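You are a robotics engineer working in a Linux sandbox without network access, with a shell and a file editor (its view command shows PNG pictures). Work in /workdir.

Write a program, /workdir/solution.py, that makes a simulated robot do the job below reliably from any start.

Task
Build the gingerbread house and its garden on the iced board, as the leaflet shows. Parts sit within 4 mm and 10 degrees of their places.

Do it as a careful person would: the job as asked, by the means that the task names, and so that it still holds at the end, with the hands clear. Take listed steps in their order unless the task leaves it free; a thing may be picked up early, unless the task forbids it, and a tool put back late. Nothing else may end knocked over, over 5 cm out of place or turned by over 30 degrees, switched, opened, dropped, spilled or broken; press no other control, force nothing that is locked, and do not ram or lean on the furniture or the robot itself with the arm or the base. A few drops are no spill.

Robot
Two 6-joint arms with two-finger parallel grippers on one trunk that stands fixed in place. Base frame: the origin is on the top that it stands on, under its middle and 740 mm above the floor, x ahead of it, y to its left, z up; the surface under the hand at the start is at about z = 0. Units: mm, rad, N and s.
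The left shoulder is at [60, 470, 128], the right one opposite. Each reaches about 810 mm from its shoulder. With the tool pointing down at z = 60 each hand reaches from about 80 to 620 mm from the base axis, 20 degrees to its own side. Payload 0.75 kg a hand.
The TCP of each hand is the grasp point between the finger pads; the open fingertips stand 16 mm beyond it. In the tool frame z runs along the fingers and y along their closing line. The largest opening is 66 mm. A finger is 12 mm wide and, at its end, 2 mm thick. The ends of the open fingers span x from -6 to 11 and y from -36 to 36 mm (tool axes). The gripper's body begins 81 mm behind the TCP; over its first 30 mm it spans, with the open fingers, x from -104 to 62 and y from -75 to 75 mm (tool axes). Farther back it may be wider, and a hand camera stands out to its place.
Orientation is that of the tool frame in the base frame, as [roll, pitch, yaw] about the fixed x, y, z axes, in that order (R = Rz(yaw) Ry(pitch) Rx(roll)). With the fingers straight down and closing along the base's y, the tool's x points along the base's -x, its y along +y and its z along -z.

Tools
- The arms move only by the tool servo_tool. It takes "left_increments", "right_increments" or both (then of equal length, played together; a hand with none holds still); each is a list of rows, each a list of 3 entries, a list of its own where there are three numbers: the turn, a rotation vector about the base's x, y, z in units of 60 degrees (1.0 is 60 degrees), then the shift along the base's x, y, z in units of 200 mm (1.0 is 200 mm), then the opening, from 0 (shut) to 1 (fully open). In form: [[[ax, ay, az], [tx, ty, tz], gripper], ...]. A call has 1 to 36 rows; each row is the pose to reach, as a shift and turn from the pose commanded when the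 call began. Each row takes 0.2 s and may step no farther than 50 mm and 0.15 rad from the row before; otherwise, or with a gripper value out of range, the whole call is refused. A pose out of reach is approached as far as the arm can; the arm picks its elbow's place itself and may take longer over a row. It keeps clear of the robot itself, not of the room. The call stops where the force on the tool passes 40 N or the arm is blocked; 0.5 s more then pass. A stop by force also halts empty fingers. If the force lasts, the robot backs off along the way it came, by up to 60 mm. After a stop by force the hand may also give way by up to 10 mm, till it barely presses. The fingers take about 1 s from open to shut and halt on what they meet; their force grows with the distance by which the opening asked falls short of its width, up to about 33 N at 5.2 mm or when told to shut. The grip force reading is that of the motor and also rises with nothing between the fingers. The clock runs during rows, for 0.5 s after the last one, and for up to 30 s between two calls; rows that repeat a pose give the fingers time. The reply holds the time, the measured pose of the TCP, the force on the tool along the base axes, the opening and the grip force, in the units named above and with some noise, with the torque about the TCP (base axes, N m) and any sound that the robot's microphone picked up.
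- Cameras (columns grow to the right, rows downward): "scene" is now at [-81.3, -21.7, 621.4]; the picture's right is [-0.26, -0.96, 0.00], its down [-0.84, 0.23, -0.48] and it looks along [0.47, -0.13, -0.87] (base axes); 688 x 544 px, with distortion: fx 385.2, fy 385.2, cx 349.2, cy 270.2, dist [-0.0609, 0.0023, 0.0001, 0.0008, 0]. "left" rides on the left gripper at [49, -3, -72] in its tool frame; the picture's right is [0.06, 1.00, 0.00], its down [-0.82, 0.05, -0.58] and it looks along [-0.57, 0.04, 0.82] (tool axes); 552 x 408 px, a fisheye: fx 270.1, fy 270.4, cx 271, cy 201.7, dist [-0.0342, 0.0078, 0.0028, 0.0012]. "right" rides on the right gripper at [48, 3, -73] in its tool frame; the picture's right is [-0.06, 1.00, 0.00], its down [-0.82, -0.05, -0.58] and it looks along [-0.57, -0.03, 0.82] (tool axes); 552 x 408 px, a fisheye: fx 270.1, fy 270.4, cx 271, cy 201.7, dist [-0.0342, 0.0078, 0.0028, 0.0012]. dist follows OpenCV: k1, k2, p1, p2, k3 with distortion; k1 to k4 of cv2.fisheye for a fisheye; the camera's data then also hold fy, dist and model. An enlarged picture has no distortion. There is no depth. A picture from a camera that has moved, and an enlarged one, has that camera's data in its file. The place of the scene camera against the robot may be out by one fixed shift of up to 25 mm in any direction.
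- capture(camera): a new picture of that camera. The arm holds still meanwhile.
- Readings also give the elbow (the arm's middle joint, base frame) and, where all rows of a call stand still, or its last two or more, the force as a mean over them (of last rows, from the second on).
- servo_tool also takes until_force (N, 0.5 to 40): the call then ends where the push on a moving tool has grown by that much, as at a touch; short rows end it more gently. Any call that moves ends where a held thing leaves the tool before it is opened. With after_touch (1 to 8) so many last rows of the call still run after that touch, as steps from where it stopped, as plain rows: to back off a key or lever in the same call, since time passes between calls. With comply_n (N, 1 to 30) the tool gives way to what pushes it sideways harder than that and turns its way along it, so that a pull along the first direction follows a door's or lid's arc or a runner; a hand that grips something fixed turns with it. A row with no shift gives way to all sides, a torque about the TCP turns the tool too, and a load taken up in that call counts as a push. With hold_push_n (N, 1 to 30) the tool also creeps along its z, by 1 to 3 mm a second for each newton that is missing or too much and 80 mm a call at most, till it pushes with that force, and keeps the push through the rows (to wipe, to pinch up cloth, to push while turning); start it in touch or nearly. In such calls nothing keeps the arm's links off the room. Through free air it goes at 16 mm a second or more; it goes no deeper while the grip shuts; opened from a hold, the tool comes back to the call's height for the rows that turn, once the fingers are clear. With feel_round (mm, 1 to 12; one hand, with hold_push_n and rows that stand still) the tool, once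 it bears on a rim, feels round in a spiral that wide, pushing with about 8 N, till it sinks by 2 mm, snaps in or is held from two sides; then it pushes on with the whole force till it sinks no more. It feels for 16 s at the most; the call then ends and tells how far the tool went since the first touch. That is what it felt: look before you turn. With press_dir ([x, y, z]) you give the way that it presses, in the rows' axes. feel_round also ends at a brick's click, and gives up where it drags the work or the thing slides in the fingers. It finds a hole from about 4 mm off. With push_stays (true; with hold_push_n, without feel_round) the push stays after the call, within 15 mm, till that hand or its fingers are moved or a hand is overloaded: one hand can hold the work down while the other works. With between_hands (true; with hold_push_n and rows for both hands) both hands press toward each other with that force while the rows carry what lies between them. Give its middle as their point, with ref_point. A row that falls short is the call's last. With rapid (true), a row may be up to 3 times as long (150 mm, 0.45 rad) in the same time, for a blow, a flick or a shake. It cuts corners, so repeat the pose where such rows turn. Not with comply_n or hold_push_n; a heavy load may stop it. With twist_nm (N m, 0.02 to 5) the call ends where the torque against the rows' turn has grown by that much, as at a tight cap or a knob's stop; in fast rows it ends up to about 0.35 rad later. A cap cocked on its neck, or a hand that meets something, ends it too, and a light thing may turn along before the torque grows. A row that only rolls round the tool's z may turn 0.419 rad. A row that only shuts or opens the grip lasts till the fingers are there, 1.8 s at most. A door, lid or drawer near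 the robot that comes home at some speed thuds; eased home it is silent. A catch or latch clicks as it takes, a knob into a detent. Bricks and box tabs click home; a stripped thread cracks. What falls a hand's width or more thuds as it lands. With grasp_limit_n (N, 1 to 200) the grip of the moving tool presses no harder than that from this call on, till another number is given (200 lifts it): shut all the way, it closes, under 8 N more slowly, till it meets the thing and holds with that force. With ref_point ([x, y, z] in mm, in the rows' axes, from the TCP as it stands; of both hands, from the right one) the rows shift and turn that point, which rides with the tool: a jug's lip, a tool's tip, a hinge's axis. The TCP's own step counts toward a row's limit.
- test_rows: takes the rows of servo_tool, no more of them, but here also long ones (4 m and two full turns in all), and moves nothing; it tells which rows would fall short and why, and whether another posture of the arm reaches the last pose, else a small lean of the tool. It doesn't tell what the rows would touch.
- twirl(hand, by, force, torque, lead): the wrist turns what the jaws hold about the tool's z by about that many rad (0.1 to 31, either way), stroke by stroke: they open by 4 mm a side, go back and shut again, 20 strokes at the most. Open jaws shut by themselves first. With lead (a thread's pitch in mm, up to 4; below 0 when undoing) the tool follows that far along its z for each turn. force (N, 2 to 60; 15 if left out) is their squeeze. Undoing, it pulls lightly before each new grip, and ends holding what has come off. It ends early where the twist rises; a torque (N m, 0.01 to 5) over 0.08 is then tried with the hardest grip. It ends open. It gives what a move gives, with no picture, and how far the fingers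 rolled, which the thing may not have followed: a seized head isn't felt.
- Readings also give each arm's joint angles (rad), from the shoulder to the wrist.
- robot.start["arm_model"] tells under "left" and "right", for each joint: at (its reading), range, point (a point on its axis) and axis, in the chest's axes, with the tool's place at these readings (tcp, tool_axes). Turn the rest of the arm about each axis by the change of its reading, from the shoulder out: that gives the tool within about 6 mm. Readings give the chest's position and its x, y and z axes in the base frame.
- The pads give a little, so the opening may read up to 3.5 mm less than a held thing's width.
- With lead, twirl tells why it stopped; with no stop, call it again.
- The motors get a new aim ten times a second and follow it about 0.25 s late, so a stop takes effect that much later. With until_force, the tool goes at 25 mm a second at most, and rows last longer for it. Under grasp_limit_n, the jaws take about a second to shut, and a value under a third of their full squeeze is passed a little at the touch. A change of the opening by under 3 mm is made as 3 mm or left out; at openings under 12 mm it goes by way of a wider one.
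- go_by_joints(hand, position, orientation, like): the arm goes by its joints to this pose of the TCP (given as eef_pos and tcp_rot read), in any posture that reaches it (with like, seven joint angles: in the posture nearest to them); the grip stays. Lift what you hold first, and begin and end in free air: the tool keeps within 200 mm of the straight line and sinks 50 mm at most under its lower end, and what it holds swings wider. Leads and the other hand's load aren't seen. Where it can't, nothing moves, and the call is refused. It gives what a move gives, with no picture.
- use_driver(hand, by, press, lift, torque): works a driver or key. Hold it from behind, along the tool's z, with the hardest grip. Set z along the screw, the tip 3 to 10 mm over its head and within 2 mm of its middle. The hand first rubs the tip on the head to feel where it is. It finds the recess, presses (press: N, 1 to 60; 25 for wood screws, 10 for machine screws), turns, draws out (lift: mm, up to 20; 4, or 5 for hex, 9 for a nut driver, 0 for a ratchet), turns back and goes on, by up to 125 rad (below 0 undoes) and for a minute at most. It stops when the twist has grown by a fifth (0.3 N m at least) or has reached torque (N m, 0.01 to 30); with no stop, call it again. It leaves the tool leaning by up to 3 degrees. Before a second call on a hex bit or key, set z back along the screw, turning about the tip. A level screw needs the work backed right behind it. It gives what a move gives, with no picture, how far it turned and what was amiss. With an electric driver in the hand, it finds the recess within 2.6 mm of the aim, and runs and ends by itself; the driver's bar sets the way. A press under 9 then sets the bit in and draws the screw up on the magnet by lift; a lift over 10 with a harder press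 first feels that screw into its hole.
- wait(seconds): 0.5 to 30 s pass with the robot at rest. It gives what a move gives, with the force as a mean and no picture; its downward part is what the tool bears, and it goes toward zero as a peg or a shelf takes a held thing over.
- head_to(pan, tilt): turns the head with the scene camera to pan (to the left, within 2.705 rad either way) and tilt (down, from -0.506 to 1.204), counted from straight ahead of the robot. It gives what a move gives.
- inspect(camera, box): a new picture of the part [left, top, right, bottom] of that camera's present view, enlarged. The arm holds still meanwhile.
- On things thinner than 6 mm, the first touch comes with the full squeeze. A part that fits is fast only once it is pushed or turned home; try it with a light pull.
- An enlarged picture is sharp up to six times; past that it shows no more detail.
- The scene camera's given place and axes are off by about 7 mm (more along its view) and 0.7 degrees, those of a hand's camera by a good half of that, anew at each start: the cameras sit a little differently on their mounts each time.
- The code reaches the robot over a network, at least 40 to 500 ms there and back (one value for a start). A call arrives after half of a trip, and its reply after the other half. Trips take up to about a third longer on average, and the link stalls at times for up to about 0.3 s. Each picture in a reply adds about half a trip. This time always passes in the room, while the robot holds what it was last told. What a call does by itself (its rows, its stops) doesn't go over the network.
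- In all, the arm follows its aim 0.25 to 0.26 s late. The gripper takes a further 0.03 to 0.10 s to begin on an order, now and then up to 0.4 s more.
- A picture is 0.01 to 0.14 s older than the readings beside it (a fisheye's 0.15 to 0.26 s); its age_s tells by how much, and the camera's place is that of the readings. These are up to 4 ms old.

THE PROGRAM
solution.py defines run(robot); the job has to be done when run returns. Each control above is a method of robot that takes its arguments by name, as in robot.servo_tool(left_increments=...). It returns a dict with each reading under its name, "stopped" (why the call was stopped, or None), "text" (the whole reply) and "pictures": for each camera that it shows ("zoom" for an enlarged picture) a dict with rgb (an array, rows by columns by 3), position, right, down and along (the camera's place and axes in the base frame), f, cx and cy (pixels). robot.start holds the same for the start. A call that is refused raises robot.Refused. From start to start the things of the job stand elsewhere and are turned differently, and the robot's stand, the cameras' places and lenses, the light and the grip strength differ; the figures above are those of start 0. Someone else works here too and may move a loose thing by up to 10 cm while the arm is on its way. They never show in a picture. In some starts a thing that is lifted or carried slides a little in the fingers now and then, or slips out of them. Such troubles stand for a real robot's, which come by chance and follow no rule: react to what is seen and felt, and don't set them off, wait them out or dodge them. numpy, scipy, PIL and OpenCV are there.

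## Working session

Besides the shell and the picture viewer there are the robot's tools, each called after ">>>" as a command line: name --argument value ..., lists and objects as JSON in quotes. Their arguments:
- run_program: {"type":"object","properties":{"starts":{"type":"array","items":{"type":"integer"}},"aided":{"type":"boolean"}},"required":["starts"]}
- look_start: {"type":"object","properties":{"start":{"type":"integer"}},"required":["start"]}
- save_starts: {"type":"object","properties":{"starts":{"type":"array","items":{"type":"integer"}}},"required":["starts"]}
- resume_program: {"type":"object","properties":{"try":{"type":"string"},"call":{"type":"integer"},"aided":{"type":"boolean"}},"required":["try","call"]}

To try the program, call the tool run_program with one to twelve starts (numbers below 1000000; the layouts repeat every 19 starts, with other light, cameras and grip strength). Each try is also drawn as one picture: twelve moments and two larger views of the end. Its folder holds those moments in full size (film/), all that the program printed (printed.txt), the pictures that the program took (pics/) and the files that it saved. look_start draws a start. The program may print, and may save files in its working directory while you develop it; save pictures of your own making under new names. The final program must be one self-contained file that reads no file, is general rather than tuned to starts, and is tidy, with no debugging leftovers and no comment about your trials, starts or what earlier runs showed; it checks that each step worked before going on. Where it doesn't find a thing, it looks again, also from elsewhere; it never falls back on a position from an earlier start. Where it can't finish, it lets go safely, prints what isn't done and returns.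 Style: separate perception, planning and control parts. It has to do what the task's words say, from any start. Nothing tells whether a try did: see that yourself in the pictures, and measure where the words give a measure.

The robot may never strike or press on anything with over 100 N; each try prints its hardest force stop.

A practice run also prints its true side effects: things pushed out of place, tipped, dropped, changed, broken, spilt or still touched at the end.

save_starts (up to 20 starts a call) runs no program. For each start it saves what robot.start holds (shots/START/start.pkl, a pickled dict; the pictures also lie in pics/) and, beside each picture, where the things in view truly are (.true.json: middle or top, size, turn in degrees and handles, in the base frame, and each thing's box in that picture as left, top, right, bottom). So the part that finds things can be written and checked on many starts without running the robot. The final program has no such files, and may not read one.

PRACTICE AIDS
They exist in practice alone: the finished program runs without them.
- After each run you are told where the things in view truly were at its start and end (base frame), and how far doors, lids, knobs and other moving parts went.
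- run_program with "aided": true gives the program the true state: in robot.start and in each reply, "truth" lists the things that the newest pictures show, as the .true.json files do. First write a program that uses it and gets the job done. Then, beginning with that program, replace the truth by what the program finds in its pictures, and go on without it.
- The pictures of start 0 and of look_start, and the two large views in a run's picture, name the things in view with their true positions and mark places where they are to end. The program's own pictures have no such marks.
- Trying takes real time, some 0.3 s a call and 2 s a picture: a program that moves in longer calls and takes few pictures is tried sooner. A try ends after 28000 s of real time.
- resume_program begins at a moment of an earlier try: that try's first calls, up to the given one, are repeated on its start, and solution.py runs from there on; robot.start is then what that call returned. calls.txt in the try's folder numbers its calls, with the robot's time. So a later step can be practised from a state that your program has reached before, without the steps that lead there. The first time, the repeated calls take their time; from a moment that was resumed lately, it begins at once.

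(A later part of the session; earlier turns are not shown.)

```bash
cd /workdir && sed -n 278,331p src/30_vision.py; sed -n 1,104p src/35_search.py
```

```text
        carry = carry_twist(inverse(pivot) @ frame.world)
        frame.doubt = frame.doubt + carry @ spread(spans[:3], spans[3:]) @ carry.T / 4
        return self

    def seek(self, pivot, spans, leans=(0,), margin=14):
        """Fit from where the frames are, and from scans that begin at these turns about the pivot's y.

        The result of a scan has to be better than the first by a margin of outline points.
        """
        results, frame = [], self.free[0]
        for lean in (None, *leans):
            self.undo()
            if lean is not None:
                frame.move(pivot @ turn(y=lean * DEG) @ inverse(pivot))
                self.scan(pivot, spans)
            self.refine()
            met, sought = np.sum([self.support(target, view) for view, targets in self.sights for target in targets], 0)
            score = 2 * met - sought - (lean is not None) * (margin + 0.05 * met)
            results.append((score, [frame.pose for frame in self.free], self.weight, self.matches, self.swellings))
        LOG("    seek", [round(result[0]) for result in results])
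        _, poses, self.weight, self.matches, self.swellings = max(results, key=lambda result: result[0])
        for frame, pose in zip(self.free, poses):
            frame.pose = pose
        return self

    def refine(self, reaches=(12, 8, 5, 3)):
        for reach in reaches:
            found = self.outlines()
            for _ in range(2):
                self.matches = [(outline, *find_edges(outline, reach)) for outline in found]
                for scale in (reach, reach / 2):
                    self.step(scale)
        return self

    def support(self, body, view=None):
        """How many of a body's outline points met an edge, and how many were looked for."""
        met = sought = 0
        for outline, found, sureness in self.matches:
            if outline.body is body and view in (None, outline.view):
                slack = np.maximum(1.5, 0.5 * magnification(outline))
                errors = misfit(outline, found, [])[0] - np.clip(self.swellings.get(outline[:2], 0), -slack, slack)
                met += int(((np.abs(errors) < slack) & (sureness > 0)).sum())
                sought += len(found)
        return met, sought

    def accept(self):
        covariance = np.linalg.inv(self.weight)
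        for index, frame in enumerate(self.free):
            frame.doubt = covariance[6 * index:6 * index + 6, 6 * index:6 * index + 6]

    def undo(self):
        self.swellings = {}
        for frame, (pose, doubt) in zip(self.free, self.priors):
            frame.pose, frame.doubt = pose, doubt


# ======================================================================================================================
# Perception: searching pictures for things
# ======================================================================================================================

WORK_AREA = np.array([[-40.0, -690.0], [740.0, 690.0]])
RACK_LOADS = {"house rack": ("wall", "wall", "door gable", "window gable"),
              "garden rack": ("fence", "fence", "man", "tree", "tree")}
BISCUITS = {name for names in RACK_LOADS.values() for name in names}
LOOSE_PARTS = ("roof", "roof", "chimney", "snowman", *("red gumdrop", "yellow gumdrop", "green gumdrop") * 2)


class Thing(Frame):
    """A named shape. It is lost while its pose isn't known.

    showing is how well it last agreed with the scene camera's picture, source is the pose that it was taken from,
    and haunts are the places where it was lost.
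    """

    def __init__(self, name, pose=np.eye(4), parent=None, lost=False):
        super().__init__(pose, None, SHAPES[name], parent)
        self.name, self.lost, self.showing, self.source, self.haunts = name, lost, None, None, []

    @property
    def centre(self):
        return apply(self.world, self.shape.centre)

    @property
    def points(self):
        return apply(self.world, self.shape.points)

    def remoteness(self, place):
        """How far a place is from the nearest haunt, as a share of how far a falling thing gets."""
        return min((np.linalg.norm((place - haunt)[:2]) / 120 for haunt in self.haunts), default=0)

    def doubt_place(self, shifts, turns):
        """Set the doubt from standard deviations along and about the world's axes, at the thing's centre."""
        carry = carry_twist(shift(*-self.centre) @ self.world)
        self.doubt = carry @ spread(shifts, turns) @ carry.T

    def doubt_rest(self, size):
        """Set the doubt of a thing at rest whose place is unsure by about this many mm and degrees."""
        upright = self.world[2, 2] > 0.98
        if upright and self.name in BISCUITS:
            self.doubt = spread((size, size, 0.3), (size, 0.3, size))
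        elif upright and self.parent is None:
            self.doubt_place((size, size, 0.2), (0.1, 0.1, size))
        else:
            self.doubt_place((size, size, size / 2), size)


def surroundings(points, margin):
    """The corners of a box round the points that is wider by the margin."""
    return box(*zip(points.min(0) - (margin, margin, 0), points.max(0) + (margin, margin, margin / 2)), WHITE)[0]


def is_round(name):
    return name == "snowman" or name.endswith("gumdrop")


def grounded(name, attitude):
    """The pose of a thing in this attitude on the top, with its centre over the origin."""
    shape = SHAPES[name]
    return shift(*-apply(attitude, shape.centre)[:2], -apply(attitude, shape.points)[:, 2].min().round()) @ attitude


def attitudes(name, fallen):
    """The way up in which a thing stands or, some 30 degrees apart, all the ways up in which it may have fallen."""
    return [turn(x=tilt) @ turn(z=spin) for tilt in np.arange(7 if fallen else 1) * np.pi / 6
            for spin in np.linspace(0, np.pi, 1 if is_round(name) else max(round(6 * np.sin(tilt)), 1), False)]


def resting_poses(name, attitude, step):
    """The different poses of a thing in an attitude over the origin, with its yaw in steps."""
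    span = 2 * np.pi
    if abs(attitude[2, 2]) > 0.999 and name not in ("board", *RACK_LOADS):
        span = step if is_round(name) else np.pi
    return [turn(z=yaw) @ grounded(name, attitude) for yaw in np.arange(0, span - step / 2, step)]


def pixel_grid(xs, ys):
    return np.stack(np.meshgrid(xs, ys), -1).astype(float)


def widen(mask, pixels):
    disc = cv2.getStructuringElement(cv2.MORPH_ELLIPSE, (2 * pixels + 1,) * 2)
    return cv2.dilate(mask.astype(np.uint8), disc) > 0


def in_work_area(places, margin=0):
    return ((places[..., :2] > WORK_AREA[0] + margin) & (places[..., :2] < WORK_AREA[1] - margin)).all(-1)


def known_colours(view, bodies):
    """The colour that the known things give to each pixel, worked out on every other one."""
    grid = pixel_grid(*(np.arange(0.5, size + 0.5, 2) for size in view.size))
    colours = first_hits(view, grid.reshape(-1, 2), bodies)[1].reshape(grid.shape[:2])
    return colours.repeat(2, 0).repeat(2, 1)[:view.size[1], :view.size[0]]


def lightness(view):
    """How much brighter each pixel is than the bare top would be there, as a logarithm."""
    grid, light = pixel_grid(*(np.arange(size) for size in view.size)), view.looks[..., 3]
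```

```bash
cd /workdir && cat src/40_planning.py
```

```text
# ======================================================================================================================
# Planning: where the parts belong, how they can be held, and how the arms get there
# ======================================================================================================================

Seat = namedtuple("Seat", "label name pose aside")
Grasps = namedtuple("Grasps", "poses widths lifts costs")
Plan = namedtuple("Plan", "cost arm grasp goal kind taker taking", defaults=[None] * 6)

PAD = np.array([3.0, 0.0, 13.0])
FULL_OPENING, FINGER_GAP = 66.0, 4.7


def leaflet_seats():
    """The parts' places on the board in the leaflet's order. aside leads clear of a taller neighbour on the way in."""
    layout = board_layout()
    top, house = layout["top"], layout["house"]
    sides = {"left": -1, "right": 1}
    slope, eave, ridge = 40.1 * DEG, (64.2, 0, 50.6), 101.0

    def seat(label, name, x, y, pose=np.eye(4), aside=0.0):
        return Seat(f"{label} {name}".strip(), name, shift(x, y, top) @ pose, np.array([0, aside, 0]))

    def pair(name, x, y, pose=np.eye(4), aside=0.0):
        return [seat(label, name, side * x, y, turn(z=(1 - side) * np.pi / 2) @ pose, aside)
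                for label, side in sides.items()]

    x, y, pitch = layout["path"]
    return [seat("", "window gable", 0, house + layout["gable"], aside=5),
            *pair("wall", layout["wall"], house - 1.5, turn(z=np.pi / 2), -3.5),
            seat("", "door gable", 0, house - layout["gable"], aside=-8),
            *pair("roof", 0, house, shift(*eave) @ turn(y=slope) @ shift(x=-41)),
            seat("", "chimney", 0, house, shift(z=ridge)),
            *pair("tree", *layout["tree"]),
            seat("", "snowman", *layout["snowman"]), seat("", "man", *layout["man"]),
            *(place for row, colour in enumerate(("red", "yellow", "green"))
              for place in pair(f"{colour} gumdrop", x, y - row * pitch)),
            *pair("fence", *layout["fence"])]


def symmetries(name):
    count = 24 if is_round(name) else 2
    return np.array([turn(z=2 * np.pi * index / count) for index in range(count)])


def is_low(name):
    return name == "fence" or name.endswith("gumdrop")


def squeeze(name):
    """A grip that holds a part without harm: sweets dent, and a roof is held by its sweet."""
    return 11 if name in BISCUITS or name == "chimney" else 6


def way_out(pose):
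    """The direction in which the fingers come to a part in this pose and leave it."""
    return pose[:3, 2] if pose[2, 2] > 0.7 else UP


def gripper_cloud():
    """Points on the gripper, the side to which each moves as it opens, and the clearance that each needs."""
    sections = np.array([(16, -1.8, 8.1, 0, 1.7), (-45, -24.1, 20.1, 6.1, 28.6), (-81, -30, 30, 6.1, 30)])
    points = []
    for z in (16, 12, 7, 1, -6, -14, -23, -33, -45, -57, -69):
        left, right, inner, outer = (np.interp(-z, -sections[:, 0], sizes) for sizes in sections[:, 1:].T)
        corners = [(left, inner), (right, inner), (left, outer), ((left + right) / 2, outer), (right, outer)]
        points += [(x, side * y, z, side) for x, y in corners for side in SIDES]
    for sizes in hand_boxes():
        steps = [np.linspace(low, high, int((high - low) / spacing) + 2) for (low, high), spacing in zip(sizes, (22, 22, 60))]
        points += [(*point, 0) for point in itertools.product(*steps)
                   if point[2] == sizes[2][1] or (point[0] in sizes[0] and point[1] in sizes[1])]
    points = np.array(points, np.float32)
    return points[:, :3], points[:, 3:] * np.float32([0, 0.5, 0]), np.minimum(2 + 0.05 * (16 - points[:, 2]), 10)


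CLOUD, CLOUD_SIDES, CLOUD_NEEDS = gripper_cloud()


def gripper_points(tools, openings):
    tools = tools.astype(np.float32)
    points = CLOUD + CLOUD_SIDES * np.float32(openings)[..., None, None]
    return points @ np.swapaxes(tools[..., :3, :3], -1, -2) + tools[..., None, :3, 3]


def pinch_spots(name):
    """Where a part can be pinched: a frame whose y is the closing line, the width there, and a cost."""
    gable = [(0, 82), (18, 68), (38, 52)]
    faces = {"wall": [(0, 33), (0, 44), (22, 45)], "tree": [(0, 56), (0, 40), (6, 39), (11, 20)], "window gable": gable,
             "man": [(0, 53), (0, 37), (15, 41)], "fence": [(0, 16.5), (8, 23), (24, 23)], "door gable": gable}
    across = turn(z=np.pi / 2)
    spots = [(shift(x, 0, z), THICKNESS, 0.015 * abs(x) + 0.1 * rank)
             for rank, spot in enumerate(faces.get(name, [])) for x, z in {spot, (-spot[0], spot[1])}]
    if name == "fence":
        spots += [(shift(z=21) @ across, 57.0, 1.2)]
    if name == "chimney":
        spots += [(shift(z=28), 23.8, 0), (shift(z=28) @ across, 33.6, 0.1)]
    height, width = {"roof": (12, 18), "snowman": (14, 25)}.get(name, (9, 17.8))
    return spots or [(shift(z=height) @ turn(z=yaw), width, 0) for yaw in np.arange(12) * np.pi / 12]


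def edge_spots(name):
    """Where a biscuit that lies flat can be taken by two edges: a frame whose y is the closing line, and the width."""
    spots = {"wall": [(0, 29.8, 90, 59.6), (18, 29.8, 90, 59.6)], "fence": [(0, 10, 0, 57.8), (8, 18.4, 90, 36.9)],
             "tree": [(0, 34.3, 0, 39.4), (0, 6.5, 0, 24)], "man": [(0, 41, 0, 49), (0, 57, 0, 23)],
             "door gable": [(0, 77, 90, 53.5), (31.5, 24, 0, 36.8)], "window gable": [(64.5, 46.7, 90, 15.5)]}
    return [(shift(x, 0, z) @ turn(y=angle * DEG) @ turn(z=np.pi / 2), width)
            for offset, z, angle, width in spots.get(name, []) for x in {offset, -offset}]


def tools_at(spot, tilts):
    return [spot @ turn(y=tilt * DEG) @ TOOL_DOWN @ turn(z=flip) @ shift(*-PAD) for tilt in tilts for flip in (0, np.pi)]


def pinches(name):
    """The grasps of a part that stands, with the fingertips clear of the icing at its foot."""
    tilts = range(-60, 61, 12) if is_round(name) or name == "roof" else range(-120, 121, 10)
    lifts = np.arange(30, 150, 5)
    for spot, width, cost in pinch_spots(name):
        for pose in tools_at(spot, tilts):
            if name not in BISCUITS:
                lowest = 8.0 if name == "roof" else 6.2
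                pose = shift(z=max(lowest - gripper_points(pose, width)[:10, 2].min(), 0)) @ pose
            shut = gripper_points(pose, 0)[:80] + lifts[:, None, None] * UP
            is_clear = SHAPES[name].clearance(shut.reshape(-1, 3)).reshape(len(lifts), -1).min(1) > 5
            yield pose, width, lifts[is_clear.argmax()], cost


def edge_grips(name):
    """The grasps of a biscuit that lies flat, with the fingertips just clear of what it lies on."""
    for spot, width in edge_spots(name):
        for pose in tools_at(spot, (-110, -90, -70, 70, 90, 110)):
            way = np.sign(pose[1, 2])
            yield shift(y=way * (1.9 - (way * gripper_points(pose, width)[:10, 1]).max())) @ pose, width, 30, 3


@functools.cache
def grasps_of(name):
    """The tool's poses in a part's axes at which the open gripper is clear of the part."""
    found = [(pose, width, *rest) for pose, width, *rest in (*pinches(name), *edge_grips(name))
             if (SHAPES[name].clearance(gripper_points(pose, width + 2 * FINGER_GAP)) > 0.5 * CLOUD_NEEDS).all()]
    return Grasps(*map(np.array, zip(*found)))


def board_handles(forward):
    """For each push on the board: the hands that may give it and their poses. Also the way to go before they touch.

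    Forward, one hand stands open inside the last gable's icing. Back, one stands behind each far corner.
    """
    if forward:
        places, opening, lead = {("left", "right"): (0, 72, board_layout()["top"] + 3)}, 50, 5
        ways = itertools.product(range(-40, 11, 5), [0], (-90, 90))
    else:
        places, opening, lead = {("left",): (-110, 134, 5), ("right",): (110, 134, 5)}, 4, -16
        ways = itertools.product((-20, -10, 0), range(-30, 31, 10), range(0, 360, 15))
    poses = np.array([turn(pitch * DEG, roll * DEG) @ turn(z=yaw * DEG) @ TOOL_DOWN @ shift(-3, 0, -16)
                      for pitch, roll, yaw in ways])
    same = np.ones(len(poses))
    return {sides: Grasps(shift(*place) @ poses, (opening - 2 * FINGER_GAP) * same, 30 * same, 0 * same)
            for sides, place in places.items()}, lead


@functools.cache
def skin(name):
    """Points all over a part, some 8 mm apart."""
    shape = SHAPES[name]
    axes = [np.linspace(low, high, int((high - low) / 8) + 2) for low, high in zip(shape.low, shape.high)]
    points = np.stack(np.meshgrid(*axes), -1).reshape(-1, 3)
    return points[shape.clearance(points) < 4]


def some(grasps, chosen):
    return Grasps(*(values[chosen] for values in grasps))


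def cheapest(grasps, most=None):
    """The possible ones of the grasps, by rising cost."""
    return some(grasps, np.argsort(grasps.costs)[:np.isfinite(grasps.costs).sum()][:most])


class Heights:
    """The height of what stands at each cell of the work area, and the greatest heights within growing radii."""

    CELL, RADII, FAR = 1.5, np.array([1, 2, 3, 4, 6, 8, 11, 14]), 21.0
    SIZE = (np.ptp(WORK_AREA, axis=0) / CELL).astype(int)
    PLACES = WORK_AREA[0] + CELL * (np.moveaxis(np.indices(SIZE), 0, -1) + 0.5)

    def __init__(self, clutter, bodies):
        top = clutter.copy()
        for body in bodies:
            low, high = self.cells(body.points.min(0)), self.cells(body.points.max(0)) + 1
            window = slice(low[0], high[0]), slice(low[1], high[1])
            eye = np.r_[body.centre[:2], 1e5]
            rays = unit(np.c_[self.PLACES[window].reshape(-1, 2) - eye[:2], np.full(top[window].size, -eye[2])])
            depths = body.shape.cast(apply(inverse(body.world), eye), rays @ body.world[:3, :3], False)[0]
            top[window] = np.maximum(top[window], (eye[2] + depths * rays[:, 2]).reshape(top[window].shape))
        discs = (cv2.getStructuringElement(cv2.MORPH_ELLIPSE, (2 * radius + 1,) * 2) for radius in self.RADII)
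        self.levels = np.stack([cv2.dilate(top, disc) for disc in discs], -1)
        self.gaps = np.float32([-np.inf, *self.CELL * self.RADII[:-1]])

    @classmethod
    def of_clutter(cls, novelty, columns):
        """The heights of unknown things. Whatever seems very tall is a leaflet, which leans back from its foot."""
        heights = novelty.clutter(cls.PLACES.reshape(-1, 2)).reshape(cls.SIZE)
        for column in columns:
            heights[np.linalg.norm(cls.PLACES - column.centre[:2], axis=2) < column.shape.high[0] + 25] = 0
        tall = ~widen(~widen(heights > 200, 14), 14)
        heights[widen(tall, 14) & (heights > 15)] = 15
        return np.where(tall, 45 + 2.1 * cls.CELL * tall.cumsum(0), heights).astype(np.float32)

    def cells(self, points):
        return np.clip((points[..., :2] - WORK_AREA[0]) / self.CELL, 0, self.SIZE - 1).astype(int)

    def is_bare(self, points, level):
        """Whether nothing stands within the radius of that level of the points."""
        cells = self.cells(points)
        return self.levels[cells[..., 0], cells[..., 1], level] < 1

    def clearance(self, points):
        cells = self.cells(points)
        above = points[..., 2:] - self.levels[cells[..., 0], cells[..., 1]]
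        return np.minimum(np.maximum(above, self.gaps).min(-1), self.FAR)


class Planner:
    """Chooses grasps, goals and paths among the things of one height map. A cost of inf means that it can't be done."""

    DETOUR, CROSSING = 2.0, 20.0

    def __init__(self, heights, arms):
        self.heights, self.arms = heights, arms

    def clearances(self, arm, joints, openings, cargo=np.zeros((0, 3))):
        """The clearances of the gripper's points, and the least of those of the forearm and of what is carried."""
        _, elbow, wrist, tool = arm.linkage.links(joints + arm.model.bend(joints))
        tool = arm.model.foot @ tool
        forearm = apply(arm.model.foot, np.linspace(wrist, elbow, 12, axis=-2)[..., :9, :]) - 32 * UP
        cargo = cargo @ np.swapaxes(tool[..., :3, :3], -1, -2) + tool[..., None, :3, 3]
        return (self.heights.clearance(gripper_points(tool, openings)),
                self.heights.clearance(np.concatenate([forearm, cargo], -2)).min(-1))

    def leeway(self, arm, joints, openings):
        """The clearance of gripper and forearm as a multiple of what they need, up to 2."""
        hand, forearm = self.clearances(arm, joints, openings)
        return np.minimum(np.minimum((hand / CLOUD_NEEDS).min(-1), forearm / 10), 2)

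    def route(self, arm, start, goal, opening, cargo):
        """The legs of a way between two sets of joint angles: up, across and down. None if there is no such way."""
        def clearance(joints):
            hand, rest = self.clearances(arm, joints, opening, cargo)
            return np.minimum(hand.min(-1), rest)

        ends = []
        for end in (start, goal):
            column = arm.linkage.raised(end, np.arange(0.0, 261, 20))
            leeway = self.leeway(arm, column, opening)
            ends.append(column[np.cumprod(leeway >= 0.7 * min(leeway[0], 1), dtype=bool)])
        best, needed = (8, None), self.CROSSING
        for up, down in sorted(itertools.product(*(range(len(column)) for column in ends)), key=sum):
            steps = int(np.abs(ends[0][up] - ends[1][down]).max() / 0.025) + 2
            across = np.linspace(ends[0][up], ends[1][down], steps)
            if clearance(across[::4]).min() > best[0] and (least := clearance(across).min()) > best[0]:
                best = least, [ends[0][:up + 1], across[-1:], ends[1][down::-1]]
            if best[0] >= needed:
                break
        return best[1]

    def costs(self, arm, poses, grasps):
        """For each pose of a part and each grasp, the cost of holding it there and of coming and going."""
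        tools = poses[:, None] @ grasps.poses
        lifted = tools.copy()
        lifted[..., :3, 3] += np.array([way_out(pose) for pose in poses])[:, None] * grasps.lifts[:, None]
        joints, lifted = arm.model.joints(tools), arm.model.joints(lifted)
        room = np.minimum(arm.linkage.room(joints), arm.linkage.room(lifted))
        tilts = np.arccos(np.clip(-tools[..., 2, 2], -1, 1))
        costs = np.full(room.shape, np.inf)
        reached = np.argwhere((room > 0.02) & (tilts < 80 * DEG) & (np.abs(joints - lifted).max(-1) < 0.6))
        for first in range(0, len(reached), 1000):
            chosen = tuple(reached[first:first + 1000].T)
            leeway = self.leeway(arm, joints[chosen], grasps.widths[chosen[1]] + 2 * FINGER_GAP)
            costs[chosen] = np.where(leeway > 0.7, (2 - leeway) ** 2, np.inf)
        return costs + 0.5 * tilts ** 2 + np.maximum(1 - room / 0.15, 0) ** 2 + arm.aversion(joints)

    def vantage(self, arm, target, tilts=(0.2, 0.6)):
        """The joint angles from which the hand's camera sees the target and the arm's model has the most to learn."""
        sight, tools = inverse(arm.tool.world) @ arm.eye.frame.world, []
        for tilt, heading, yaw, distance in itertools.product(tilts, range(6), np.arange(12) / 2, (270, 340)):
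            attitude = turn(z=heading) @ turn(y=tilt) @ turn(z=yaw) @ TOOL_DOWN @ turn(*to_twist(sight)[3:])
            tools.append(shift(*target) @ attitude @ shift(z=-distance) @ inverse(sight))
        tools, best = np.array(tools), (-np.inf, None)
        joints = arm.model.joints(tools[tools[:, 2, 3] > (150 if arm.model.sightings else 195)])
        joints = joints[arm.linkage.room(joints) > 0.12]
        for posture in joints[self.leeway(arm, joints, FULL_OPENING) >= 2]:
            gain = np.linalg.slogdet(arm.model.doubt(posture))[1] if arm.model.sightings else 0
            best = max(best, (gain - 0.4 * np.abs(posture - arm.joints).max(), posture), key=lambda entry: entry[0])
        return best[1]

    def display(self, arm, eye):
        """The joint angles with which the cargo is shown to a camera, as nearly as can be along the closing line."""
        poses = self.meeting_poses(arm.cargo.name)
        tools = poses @ inverse(arm.cargo.pose)
        sight = np.einsum("ni,nij->nj", unit(tools[:, :3, 3] - eye.frame.world[:3, 3]), tools[:, :3, :3])
        costs = self.costs(arm, poses, arm.held)[:, 0] + 3 * (np.maximum(sight[:, 2], 0.5) - np.abs(sight[:, 1]))
        return arm.model.joints(tools[costs.argmin()]) if np.isfinite(costs.min()) else arm.home

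    def holds(self, part):
        """For each arm, the grasps with the cost of taking the part by them where it lies."""
        grasps = grasps_of(part.name)
        return {arm: grasps._replace(costs=grasps.costs + self.costs(arm, part.world[None], grasps)[0])
                for arm in self.arms}

    def direct(self, holds, goals, kind):
        """The cheapest way to carry a part straight to one of the goals."""
        best = Plan(np.inf)
        for arm, grasps in holds.items():
            grasps = cheapest(grasps)
            totals = grasps.costs + self.costs(arm, goals, grasps)
            if totals.min(initial=np.inf) < best.cost:
                pose, grasp = np.unravel_index(totals.argmin(), totals.shape)
                best = Plan(totals.min(), arm, some(grasps, grasp), goals[pose], kind)
        return best

    def plan(self, name, holds, goal):
        """The cheapest way to the goal: straight there, or by way of the top or the other hand, twice if need be."""
        goals, grasps = goal @ symmetries(name), grasps_of(name)
        best = self.direct(holds, goals, "seat")
        if best.cost < self.DETOUR + 0.5:
            return best
        takings = {arm: grasps._replace(costs=grasps.costs + self.costs(arm, goals[:2], grasps).min(0))
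                   for arm in self.arms}
        best = min(best, *self.detours(name, holds, takings), key=lambda plan: plan.cost)
        if best.arm or name not in BISCUITS:
            return best
        for arm, last in zip(self.arms[::-1], [cheapest(options, 30) for options in takings.values()]):
            onward = (crowding(last, grasps).T + last.costs).min(1, initial=np.inf)
            takings[arm] = grasps._replace(costs=grasps.costs + onward + self.DETOUR)
        return min(self.detours(name, holds, takings), key=lambda plan: plan.cost)

    def detours(self, name, holds, takings):
        """For each pair of arms, the cheapest change of grasp: in the air for a biscuit, and else on the top."""
        in_air = name in BISCUITS
        poses, plans = self.meeting_poses(name) if in_air else self.free_poses(name), [Plan(np.inf)]
        for arm, taker in itertools.product(holds, takings):
            first, second = cheapest(holds[arm], 100), cheapest(takings[taker], 100)
            if len(poses) and len(first.poses) and len(second.poses) and not (in_air and arm is taker):
                totals = ((first.costs + self.costs(arm, poses, first))[:, :, None] + self.DETOUR
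                          + (second.costs + self.costs(taker, poses, second))[:, None])
                totals += crowding(first, second) if in_air else 0
                pose, grasp, taking = np.unravel_index(totals.argmin(), totals.shape)
                plans.append(Plan(totals.min(), arm, some(first, grasp), poses[pose], "hand" if in_air else "top",
                                  taker, some(second, taking)))
        return plans

    @staticmethod
    def meeting_poses(name):
        return np.array([shift(x, y, 220) @ turn(z=yaw) @ turn(x=lean) @ shift(*-SHAPES[name].centre)
                         for x, y in ((300, 0), (370, 0)) for yaw in np.arange(12) * np.pi / 6
                         for lean in (0, -0.8, 0.8)])

    def free_poses(self, name, attitude=np.eye(4)):
        """Poses in which a part would rest well clear of other things, between the arms."""
        places = pixel_grid(np.arange(110, 520, 30), np.arange(-390, 391, 30)).reshape(-1, 2)
        disc = pixel_grid(*[np.linspace(-1, 1, 9)] * 2).reshape(-1, 2)
        disc = (SHAPES[name].radius - 3) * disc[np.linalg.norm(disc, axis=1) <= 1]
        places = places[self.heights.is_bare(places[:, None] + disc, -2).all(1)]
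        places = places[np.argsort(np.linalg.norm((places - (240, 0)) * (0.6, 1), axis=1))[:24]]
        return np.array([shift(*place) @ turn(z=yaw) @ grounded(name, attitude)
                         for place in places for yaw in np.arange(12) * np.pi / 6]).reshape(-1, 4, 4)


def crowding(grasps, takings):
    """For each pair of grasps on one part, the cost of the two grippers' nearness."""
    costs = np.zeros((len(grasps.poses), len(takings.poses)))
    points = gripper_points(takings.poses, takings.widths + 2 * FINGER_GAP)
    for row, (pose, width) in enumerate(zip(grasps.poses, grasps.widths)):
        local = apply(inverse(pose), points).reshape(-1, 3)
        gaps = [SHAPES["hand"].clearance(local)] + [
            SHAPES[f"finger {side}"].clearance(local - (0, side * width / 2, 0)) for side in SIDES]
        leeway = (np.min(gaps, axis=0).reshape(points.shape[:2]) / (CLOUD_NEEDS + 3)).min(1)
        costs[row] = np.where(leeway > 1, np.maximum(2 - leeway, 0) ** 2, np.inf)
    return costs
```

```bash
cd /workdir && cat src/55_eye.py src/60_control.py
```

```text
# ======================================================================================================================
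# Control: cameras
# ======================================================================================================================

def camera_pose(picture):
    pose = shift(*picture["position"])
    pose[:3, :3] = Rotation.from_matrix(np.c_[picture["right"], picture["down"], picture["along"]]).as_matrix()
    return pose


class Eye:
    """One of the robot's cameras. It is settled once its pose has been corrected from its own pictures."""

    def __init__(self, robot, name, mount=None):
        self.robot, self.name, self.mount, self.settled = robot, name, mount, False
        picture = robot.capture(camera=name)["pictures"][name]
        self.frame = Frame(camera_pose(picture))
        self.frame.attach(mount)
        self.cast, self.size = colour_cast(picture["rgb"]), np.array(picture["rgb"].shape[1::-1])
        self.matrix = np.array([[picture["f"], 0, picture["cx"]], [0, picture["fy"], picture["cy"]], [0, 0, 1]])
        self.lens = cv2.fisheye if picture["model"] == "fisheye" else cv2
        self.distortion = np.array(picture["dist"], float)

    def view(self, points=None):
        """A new picture without distortion, enlarged on the given points of the world or else of all in view."""
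        low, high = np.zeros(2), self.size
        if points is not None:
            local = apply(inverse(self.frame.world), points)
            local[:, 2] = np.maximum(local[:, 2], 0.7 * np.linalg.norm(local[:, :2], axis=1))
            pixels = self.lens.projectPoints(local[None], np.zeros(3), np.zeros(3), self.matrix, self.distortion)[0]
            low, high = (np.clip(ends, 0, self.size) for ends in (pixels.min((0, 1)), pixels.max((0, 1))))
            half = np.maximum((high - low) / 2, self.size / 12)
            middle = np.clip((high + low) / 2, half, self.size - half)
            low, high = middle - half, middle + half
        reply = self.robot.inspect(camera=self.name, box=[int(value) for value in (*low, *high)])
        return View(reply["pictures"]["zoom"], self.frame, self.cast, self.mount)


# ======================================================================================================================
# Control: arms
# ======================================================================================================================

ARM_SIDES = {"left": 1, "right": -1}
BRISK, STEADY, SLOW, GENTLE = 42.0, 32.0, 9.0, 3.0


class Setback(Exception):
    """A step didn't work. The job then takes stock and tries again."""


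class Friction:
    """How far each joint rests from its command: a band that is set by the joint's load and tuned from the readings."""

    MIDDLES = np.array([[0, 3.0, 7.2, 0.3, -0.5, 0], [0, 29.0, 0, 9.0, 6.0, 0]]) / 1000
    HALF_WIDTHS = np.array([[2.7, 8.8, 7.9, 2.3, 3.7, 3.6], [0, 16.0, 0, 0, 0, 0]]) / 1000

    def __init__(self, linkage):
        self.linkage, self.tuning = linkage, np.zeros(6)

    def lag(self, joints, ways):
        """Reading minus command after a move in these directions; a way of 0 gives the middle of the band."""
        loads = self.linkage.loads(joints)
        middle = self.MIDDLES[0] + self.MIDDLES[1] * loads + self.tuning
        return middle - ways * (self.HALF_WIDTHS[0] + self.HALF_WIDTHS[1] * np.abs(loads))

    def learn(self, ways, errors):
        self.tuning += 0.12 * np.abs(ways) * np.clip(errors, -0.01, 0.01)


class Arm:
    """One arm. Its tool frame follows the readings through the arm's model and a correction from the latest look."""

    READING_WEIGHT = np.linalg.inv(spread(0.12, 0.05))
    JOINT_WEIGHT = np.eye(6) / 0.00055 ** 2

    def __init__(self, robot, side):
        self.robot, self.side, self.sign = robot, side, ARM_SIDES[side]
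        self.model = ArmModel((60, 470 * self.sign, 128))
        self.linkage, self.friction = self.model.linkage, Friction(self.model.linkage)
        self.home = self.linkage.joints(shift(290, 480 * self.sign, 270) @ TOOL_DOWN)
        self.tool, self.correction = Frame(np.eye(4)), np.eye(4)
        self.hand = Thing("hand", parent=self.tool)
        self.fingers = [Thing(f"finger {side}", parent=self.tool) for side in SIDES]
        self.opening, self.mishaps, self.displays = FULL_OPENING, [], 0
        self.eye = self.cargo = self.grasp = None
        self.read(robot.start)
        self.anchor()

    @property
    def held(self):
        """The grasp in which the cargo now is, as a set of one."""
        return Grasps(*(np.array([value]) for value in (inverse(self.cargo.pose), *self.grasp[1:])))

    def read(self, reply):
        pose = shift(*reply[f"{self.side}_eef_pos"])
        pose[:3, :3] = Rotation.from_euler("xyz", reply[f"{self.side}_tcp_rot"]).as_matrix()
        joints = np.delete(reply[f"{self.side}_joint angles"], 2) * np.where([1, 0, 0, 1, 0, 1], -self.sign, 1)
        slopes = self.linkage.jacobian(joints)
        pull = slopes.T @ self.READING_WEIGHT @ between(self.linkage.tool(joints), pose)
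        self.joints = joints + np.linalg.solve(self.JOINT_WEIGHT + slopes.T @ self.READING_WEIGHT @ slopes, pull)
        self.width = reply[f"{self.side}_grip_width"]
        self.correct(self.correction)
        for side, finger in zip(SIDES, self.fingers):
            finger.pose = shift(y=side * self.width / 2)

    def correct(self, correction):
        self.correction, self.tool.pose = correction, self.model.tool(self.joints) @ correction

    def trust_look(self):
        """Keep the tool's pose that a fit has given, for the moves near by."""
        self.correct(inverse(self.model.tool(self.joints)) @ self.tool.pose)

    def joints_for(self, tool):
        return self.model.joints(tool @ inverse(self.correction))

    def aversion(self, joints):
        """The cost of postures near those in which something went wrong."""
        return sum(1.5 * np.exp(-((joints - mishap) ** 2).sum(-1) / 0.25 ** 2) for mishap in self.mishaps)

    def anchor(self):
        """Command the pose in which the arm rests, so that the command is known."""
        self.command = self.joints - self.friction.lag(self.joints, np.zeros(6))
        pose = self.linkage.tool(self.command)
        with contextlib.suppress(self.robot.Refused):
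            self.read(self.robot.go_by_joints(hand=self.side, position=pose[:3, 3].tolist(),
                                              orientation=Rotation.from_matrix(pose[:3, :3]).as_euler("xyz").tolist()))

    def send(self, commands, **options):
        start = self.linkage.tool(self.command)
        rows = [[(to_twist(pose @ inverse(start))[3:] / (60 * DEG)).tolist(),
                 ((pose - start)[:3, 3] / 200).tolist(), self.opening / FULL_OPENING]
                for pose in self.linkage.tool(np.array(commands))]
        try:
            reply = self.robot.servo_tool(**{f"{self.side}_increments": rows}, **options)
        except self.robot.Refused as refusal:
            raise Setback(f"a move of the {self.side} arm was refused") from refusal
        self.command = commands[-1]
        self.read(reply)
        if reply["stopped"] or "out of reach" in reply["text"]:
            self.robot.wait(seconds=1.5)
            self.mishaps.append(self.joints)
            self.anchor()
            raise Setback(f"the {self.side} arm was stopped: {reply['stopped'] or 'out of reach'}")

    def steps(self, corners, pace):
        """Joint angles after the first corner and through the others, at most pace mm apart."""
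        path = []
        for start, end in zip(corners, corners[1:]):
            poses = self.linkage.tool(np.linspace(start, end, 13))
            moves = np.linalg.norm([between(*pair).reshape(2, 3) for pair in zip(poses, poses[1:])], axis=2).max(0)
            path += list(np.linspace(start, end, int(12 * max(moves * (1, 340)) / pace) + 2)[1:])
        return path

    def follow(self, legs, pace, touching=False):
        """Go through legs of joint angles, with a pause after each. The commands lead the joints by their friction."""
        path = [self.joints]
        for leg in legs:
            path += self.steps([path[-1], *leg], pace) + [leg[-1]]
        resting, ways, commands = self.joints, np.zeros(6), [self.command]
        for joints in path[1:-1]:
            moving = np.abs(joints - resting) > 0.0009
            ways = np.where(moving, np.sign(joints - resting), ways)
            slack = moving * (resting - self.friction.lag(resting, ways) - commands[-1])
            if np.abs(slack).max() > 0.008:
                commands.append(commands[-1] + 0.8 * slack)
            resting = np.where(moving, joints, resting)
            commands.append(np.where(ways, resting - self.friction.lag(joints, ways), commands[-1]))
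        commands = self.steps(commands, 48)
        for first in range(0, len(commands), 36):
            self.send(commands[first:first + 36])
        LOG("move", self.side, path[0], commands[0], path[-1], ways, self.command, self.joints, touching)
        if not touching:
            self.friction.learn(ways, self.joints - resting)

    def glide(self, tools, pace, touching=False):
        """Go in straight lines through these poses of the tool, as far as the joints' limits allow."""
        legs = []
        for start, end in zip([self.tool.pose, *tools], tools):
            count = int(np.linalg.norm((end - start)[:3, 3]) / pace) + 2
            legs.append(self.joints_for(np.array([blend(start, end, share) for share in np.linspace(0, 1, count)[1:]])))
        low, high = np.minimum(self.linkage.low, self.joints), np.maximum(self.linkage.high, self.joints)
        self.follow([np.clip(leg, low, high) for leg in legs], 1.5 * pace, touching)

    def miss(self, tool, frame):
        """The twist by which a frame that rides on the tool is off where it would be with the tool at this pose."""
        return between(tool @ frame, self.tool.pose @ frame)

    def settle(self, tool, frame, slack):
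        """Correct the tool's pose until the frame is within the slack of its place along each of its axes."""
        for _ in range(2):
            if (np.abs(self.miss(tool, frame)[:3]) > slack).any():
                self.glide([tool], GENTLE)
        LOG("settle", self.side, self.miss(tool, frame) / np.repeat([1, DEG], 3))

    def rest(self):
        """Come to rest, as a hand camera's picture is older than the readings."""
        self.read(self.robot.wait(seconds=0.5))

    def open(self, opening):
        self.opening = min(opening, FULL_OPENING)
        self.send([self.command])

    def shut(self, force):
        self.opening = 0
        self.send([self.command], grasp_limit_n=force)
```

```bash
cd /workdir && sed -n 1,290p src/70_job.py
```

```text
# ======================================================================================================================
# The job
# ======================================================================================================================

def misplacement(part, goal):
    """How far a part is from a goal, as a share of what is accepted."""
    twists = np.array([between(pose, part.world) for pose in goal @ symmetries(part.name)])
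    distance = np.linalg.norm(part.centre - apply(goal, part.shape.centre))
    angle = np.linalg.norm(twists[:, 3:5] if is_round(part.name) else twists[:, 3:], axis=1).min()
    return max(distance / 3.2, angle / (8 * DEG))


class Job:
    TRIES, HOVER = 10, 13.0

    def __init__(self, robot):
        self.robot, self.scene, self.seats = robot, Scene(), leaflet_seats()
        self.arms = [Arm(robot, side) for side in ARM_SIDES]
        self.columns = [Thing("mast")] + [Thing("pedestal", shift(*arm.linkage.shoulder[:2])) for arm in self.arms]
        self.head, self.clutter, self.advanced = None, np.zeros(Heights.SIZE, np.float32), 0
        self.tries = dict.fromkeys((seat.label for seat in self.seats), 0)

    # Getting ready

    def wake(self):
        """Bring the arms out of the scene camera's way, find the things, and learn the arms' errors."""
        for arm in self.arms:
            rise = np.linspace(0, max(245 - arm.tool.pose[2, 3], 0), 3)
            with contextlib.suppress(Setback):
                arm.follow([arm.linkage.raised(arm.joints, rise), [arm.home]], BRISK)
            arm.eye = Eye(self.robot, arm.side, arm.hand)
            self.scene.grippers += [arm.hand, *arm.fingers]
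        for pan, tilt in ((0, 1.05), (0, 1.15), (-0.3, 1.05), (0.3, 1.05), (0, 0.9)):
            if self.scene.board.lost:
                self.robot.head_to(pan=pan, tilt=tilt)
                self.head = Eye(self.robot, "scene")
                self.scene.search(self.head, [self.scene.board])
        if self.scene.board.lost:
            raise Setback("the board isn't to be seen")
        self.scene.level(self.head)
        self.take_stock()
        for arm in self.arms:
            self.calibrate(arm)

    def calibrate(self, arm):
        """Learn where the hand's camera sits from the fingers, and the arm's errors from the board."""
        for _ in range(14):
            if len(arm.model.sightings) < 6:
                with contextlib.suppress(Setback):
                    self.travel(arm, self.planner(arm).vantage(arm, self.scene.board.centre))
                    if not arm.eye.settled:
                        self.align_eye(arm)
                    if not self.take_bearings(arm):
                        self.take_stock()
        self.take_stock()
        if len(arm.model.sightings) < 3:
            raise Setback(f"the {arm.side} hand's camera doesn't find the board")

    def take_bearings(self, arm):
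        """Let the arm's model learn from a picture of the board. Tells whether the board was seen."""
        arm.rest()
        board, arm.tool.doubt = self.scene.board, spread(15, 4)
        fit = Fit([arm.tool], [(arm.eye.view(board.points), [board])], self.scene.bodies)
        spans = np.array([0, 0, 0, 9, 9, 6]) / (1 + len(arm.model.sightings) / 2)
        seen = verdict(fit.scan(arm.eye.frame.world, spans).refine((20, 12, 8, 5, 3)), [board])
        if seen:
            fit.accept()
            arm.model.learn(arm.joints, arm.tool.pose, arm.tool.doubt)
        LOG("calibrate", arm.side, seen, fit.departure() / np.repeat([1, DEG], 3), fit=fit)
        arm.correct(np.eye(4))
        return seen

    def align_eye(self, arm):
        arm.eye.frame.doubt = spread(3.5, 0.8)
        for opening in (20, 42, FULL_OPENING):
            arm.open(opening)
            arm.rest()
            ends = box((-15, 15), np.multiply(SIDES, opening / 2 + 18), (-22, 22), BLACK)[0]
            fit = Fit([arm.eye.frame], [(arm.eye.view(apply(arm.tool.pose, ends)), arm.fingers)], arm.fingers)
            if verdict(fit.seek(arm.eye.frame.world, (9, 9, 8, 0, 0, 0)), arm.fingers):
                fit.accept()
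                arm.eye.settled = True
            else:
                fit.undo()
            LOG("align", arm.side, fit.departure() / np.repeat([1, DEG], 3), fit=fit)

    # Looking and moving

    def take_stock(self):
        """With the arms out of the way, check the known things, search for lost ones and map what else is about."""
        for arm in sorted(self.arms, key=self.check_cargo) * 3:
            if np.abs(arm.joints - arm.home).max() > 0.05:
                with contextlib.suppress(Setback):
                    self.travel(arm, arm.home)
            self.check_cargo(arm)
        view = self.head.view()
        self.scene.review(self.head, view)
        self.clutter = Heights.of_clutter(Novelty(view, self.scene.bodies), self.columns)

    def check_cargo(self, arm):
        if arm.cargo and arm.width < 0.4 * arm.grasp.widths:
            self.scene.lose(arm.cargo)
            arm.cargo = None
        return arm.cargo is not None

    def hunt(self, name):
        """Search for the lost parts of a name, standing or fallen: with the scene camera, then with the hands' own."""
        parts, board = [part for part in self.scene.things if part.name == name and part.lost], self.scene.board
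        around = apply(board.world, [(0, 160, 0), (-210, 110, 0), (210, 110, 0), (0, -60, 0)])
        self.scene.search(self.head, parts, fallen=True)
        for target in [place for part in parts for place in part.haunts[:1]] + list(around):
            if all(part.lost for part in parts):
                with contextlib.suppress(Setback):
                    eye = self.overlook(target).eye
                    for fallen in (False, True):
                        self.scene.search(eye, parts, fallen)
                self.take_stock()
        for part in parts:
            if not part.lost:
                self.study(part)

    def overlook(self, place):
        """Bring a hand's camera over a place. Gives the arm."""
        for arm in sorted(self.arms, key=lambda arm: np.linalg.norm(arm.linkage.shoulder - place)):
            if (joints := self.planner(arm).vantage(arm, place, (0.1, 0.3))) is not None:
                self.travel(arm, joints)
                self.sight(arm, place[None], [])
                return arm
        raise Setback("no hand can look there")

    def study(self, part):
        """Fix the pose of a part that may lie anyhow, from the pictures of two cameras."""
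        focus = surroundings(part.points, 25)
        views = [self.head.view(focus)]
        arm = self.overlook(part.centre)
        views.append(arm.eye.view(focus))
        part.doubt_place(8, 6)
        LOG("shot", self, arm, part, views)
        fit = Fit([part, arm.tool], [(view, [part]) for view in views], self.scene.known)
        fit.seek(shift(*part.centre), (18, 18, 20, 0, 0, 0))
        LOG("study", part.name, fit.departure()[:6] / np.repeat([1, DEG], 3), to_twist(part.pose), fit=fit, part=part)
        if not verdict(fit, [part], views[1]):
            fit.undo()
        self.take_stock()

    def planner(self, arm=None, without=None, planned=()):
        """A planner among the planned and known things but one; for one arm's moves, the other hand is among them."""
        bodies = [*self.columns, *planned, *(self.scene.bodies if arm else self.scene.known)]
        bodies = [body for body in bodies if body is not without and not (arm and body.rides_on(arm.tool))]
        return Planner(Heights(self.clutter, bodies), self.arms)

    def travel(self, arm, joints, descend=True):
        if joints is None:
            raise Setback("the place is out of reach")
        cargo = apply(arm.cargo.pose, skin(arm.cargo.name)) if arm.cargo else np.zeros((0, 3))
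        legs = self.planner(arm).route(arm, arm.joints, joints, arm.opening or arm.width, cargo)
        if legs is None and joints is arm.home:
            legs = [arm.linkage.raised(arm.joints, np.arange(0.0, 181, 20)), [joints]]
        if legs is None:
            arm.mishaps.append(joints)
            raise Setback("there is no free way")
        arm.follow(legs[:None if descend else 2], STEADY if arm.cargo else BRISK)

    def sight(self, arm, focus, eyes):
        """Pictures of some points, with the tool's pose and doubt as the arm's model gives them."""
        arm.rest()
        arm.correct(np.eye(4))
        arm.tool.doubt = arm.model.doubt(arm.joints) + spread(0.6, 0.15)
        return [eye.view(surroundings(focus, 18)) for eye in eyes]

    def sight_both(self, arm, focus):
        return self.sight(arm, focus, (arm.eye, self.head))

    def sight_board(self, arm, focus):
        """Pictures of some points by the board, from which the poses of the board and the tool are corrected.

        Where too little of the board shows, the parts on it count too.
        """
        board, views = self.scene.board, self.sight_both(arm, focus)
        members = self.scene.members(board)
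        board.doubt_rest(1)
        fit = Fit([board, arm.tool], [(view, [board]) for view in views], self.scene.bodies).refine()
        if not all(verdict(fit, [board], view) for view in views):
            fit.undo()
            fit = Fit([board, arm.tool], [(view, members) for view in views], self.scene.bodies).refine()
        LOG("  board", fit.departure()[:6] / np.repeat([1, DEG], 3), arm=arm, fit=fit)
        if verdict(fit, members) is False:
            fit.undo()
            raise Setback("the board isn't where it was")
        fit.accept()
        return views

    def locate(self, arm, part, views, **search):
        """Correct the poses of a part and of the tool from pictures. Gives the verdict on the part."""
        LOG("shot", self, arm, part, views)
        held = part.parent in [other.tool for other in self.arms]
        if held:
            carry = carry_twist(shift(*-PAD) @ part.pose)
            part.doubt = carry @ spread((1, 0.4, 1), 1 if part.name in BISCUITS else 2) @ carry.T
        else:
            part.doubt_rest(2)
        sights = [(view, [part] + arm.fingers * (view.mount is None)) for view in views]
        fit = Fit([part, arm.tool], sights, self.scene.bodies)
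        fit.seek(part.parent.pose @ shift(*PAD), (16, 0, 16, 0, 12, 0), **search) if held else fit.refine()
        verdicts = [verdict(fit, [part], view) for view in views]
        seen = any(verdicts) or (False if False in verdicts else None)
        LOG("locate", part.name, seen, fit.departure()[:6] / np.repeat([1, DEG], 3), arm=arm, fit=fit, part=part)
        fit.accept() if seen else fit.undo()
        arm.trust_look()
        return seen

    # Handling a part

    def take(self, arm, part, grasp, way):
        """Grip a part, coming from the side to which the way points."""
        arm.opening = opening = min(grasp.widths + 2 * FINGER_GAP, FULL_OPENING)
        self.travel(arm, arm.joints_for(shift(*way) @ part.world @ grasp.poses))
        if self.locate(arm, part, self.sight(arm, part.points, [arm.eye])) is False:
            arm.mishaps.append(arm.joints)
            if part.showing is None and part.parent is None:
                self.scene.lose(part)
            raise Setback(f"the {part.name} isn't where it was")
        tool = part.world @ grasp.poses
        arm.glide([shift(*way) @ tool, tool], SLOW)
        arm.settle(tool, shift(*PAD), (1.8, 1.3, 1.8))
        if np.linalg.norm(arm.miss(tool, shift(*PAD))[:3]) < 3.5:
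            arm.shut(squeeze(part.name))
        LOG("gripped", part.name, arm.width, grasp.widths, arm.miss(tool, shift(*PAD)) / np.repeat([1, DEG], 3))
        if abs(arm.width - grasp.widths + 0.5) > 2.5 + 0.05 * grasp.widths:
            arm.mishaps.append(arm.joints)
            arm.open(opening)
            arm.glide([shift(*way) @ arm.tool.pose], SLOW)
            raise Setback(f"the fingers missed the {part.name}")
        slide = arm.miss(tool, shift(*PAD)) * (1, 0, 1, 0, 1, 0)
        part.parent, part.pose = arm.tool, inverse(grasp.poses @ shift(*PAD) @ from_twist(slide) @ shift(*-PAD))
        arm.cargo, arm.grasp, arm.displays = part, grasp, 0

    def release(self, arm, way):
        arm.cargo = None
        arm.open(arm.grasp.widths + 2 * FINGER_GAP)
        arm.glide([shift(*way) @ arm.tool.pose], SLOW)

    def look_at_cargo(self, arm, goal, sight, **search):
        """Find how the cargo sits in the fingers. Tells whether it has slid since the last look."""
        part, before = arm.cargo, arm.cargo.pose
        if not self.check_cargo(arm):
            raise Setback(f"the {part.name} slipped out")
        views = sight(arm, np.r_[part.points, apply(goal, part.shape.points)])
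        arm.tool.doubt = arm.tool.doubt + spread(0.015 * np.linalg.norm((goal - part.world)[:3, 3]), 0)
        if self.locate(arm, part, views, **search) is False:
            raise Setback(f"the {part.name} isn't seen in the fingers")
        return np.abs(between(before, part.pose) / np.repeat([1, DEG], 3)).max() > 3

    def display(self, arm):
        """Show the cargo to the scene camera, in case it has slid far."""
        self.travel(arm, self.planner(arm).display(arm, self.head))
        self.look_at_cargo(arm, arm.cargo.world, self.sight_both, leans=(0, -22, 22, -44, 44), margin=7)
        arm.displays += 1

    def set_down(self, arm, goal, aside, parent):
        """Carry the cargo over its goal, line it up by sight, lower it and let go."""
        part, way, sight = arm.cargo, way_out(goal), self.sight_board if parent else self.sight_both
        place = Frame(goal)
        place.attach(parent)

        def tool(height, offset=0):
            return shift(*height * way + offset) @ place.world @ inverse(part.pose)

        for descend in (False, True):
            self.travel(arm, arm.joints_for(tool(self.HOVER, aside)), descend)
            self.scene.suspect(apply(goal, part.shape.centre), part.shape.radius)
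            slid = self.look_at_cargo(arm, place.world, sight, margin=7 + 8 * arm.displays)
            if slid and (part.name in BISCUITS or np.isinf(self.planner(arm).costs(arm, place.world[None], arm.held))):
                raise Setback(f"the {part.name} has slid in the fingers")
        along = aside @ goal[:3, 0] * goal[:3, 0]
        stages = tool(self.HOVER, along), tool(4.5, along), tool(0.6)
        arm.settle(stages[0], part.pose, (1.2, 1.0, 3))
        for before, stage in zip(stages, stages[1:]):
            if np.abs(arm.miss(before, part.pose)[:2]).max() < 3:
                arm.glide([stage], GENTLE, touching=True)
            LOG("lowered", part.name, arm.miss(stage, part.pose) / np.repeat([1, DEG], 3))
            if arm.miss(stage, part.pose)[2] > 3.5:
                arm.mishaps.append(arm.joints)
                arm.glide([stages[0]], SLOW)
                raise Setback(f"the {part.name} didn't go home")
        part.parent, part.pose, part.showing = parent, place.pose, np.inf
        self.release(arm, arm.grasp.lifts * way)
        if self.locate(arm, part, sight(arm, part.points)) is False:
```

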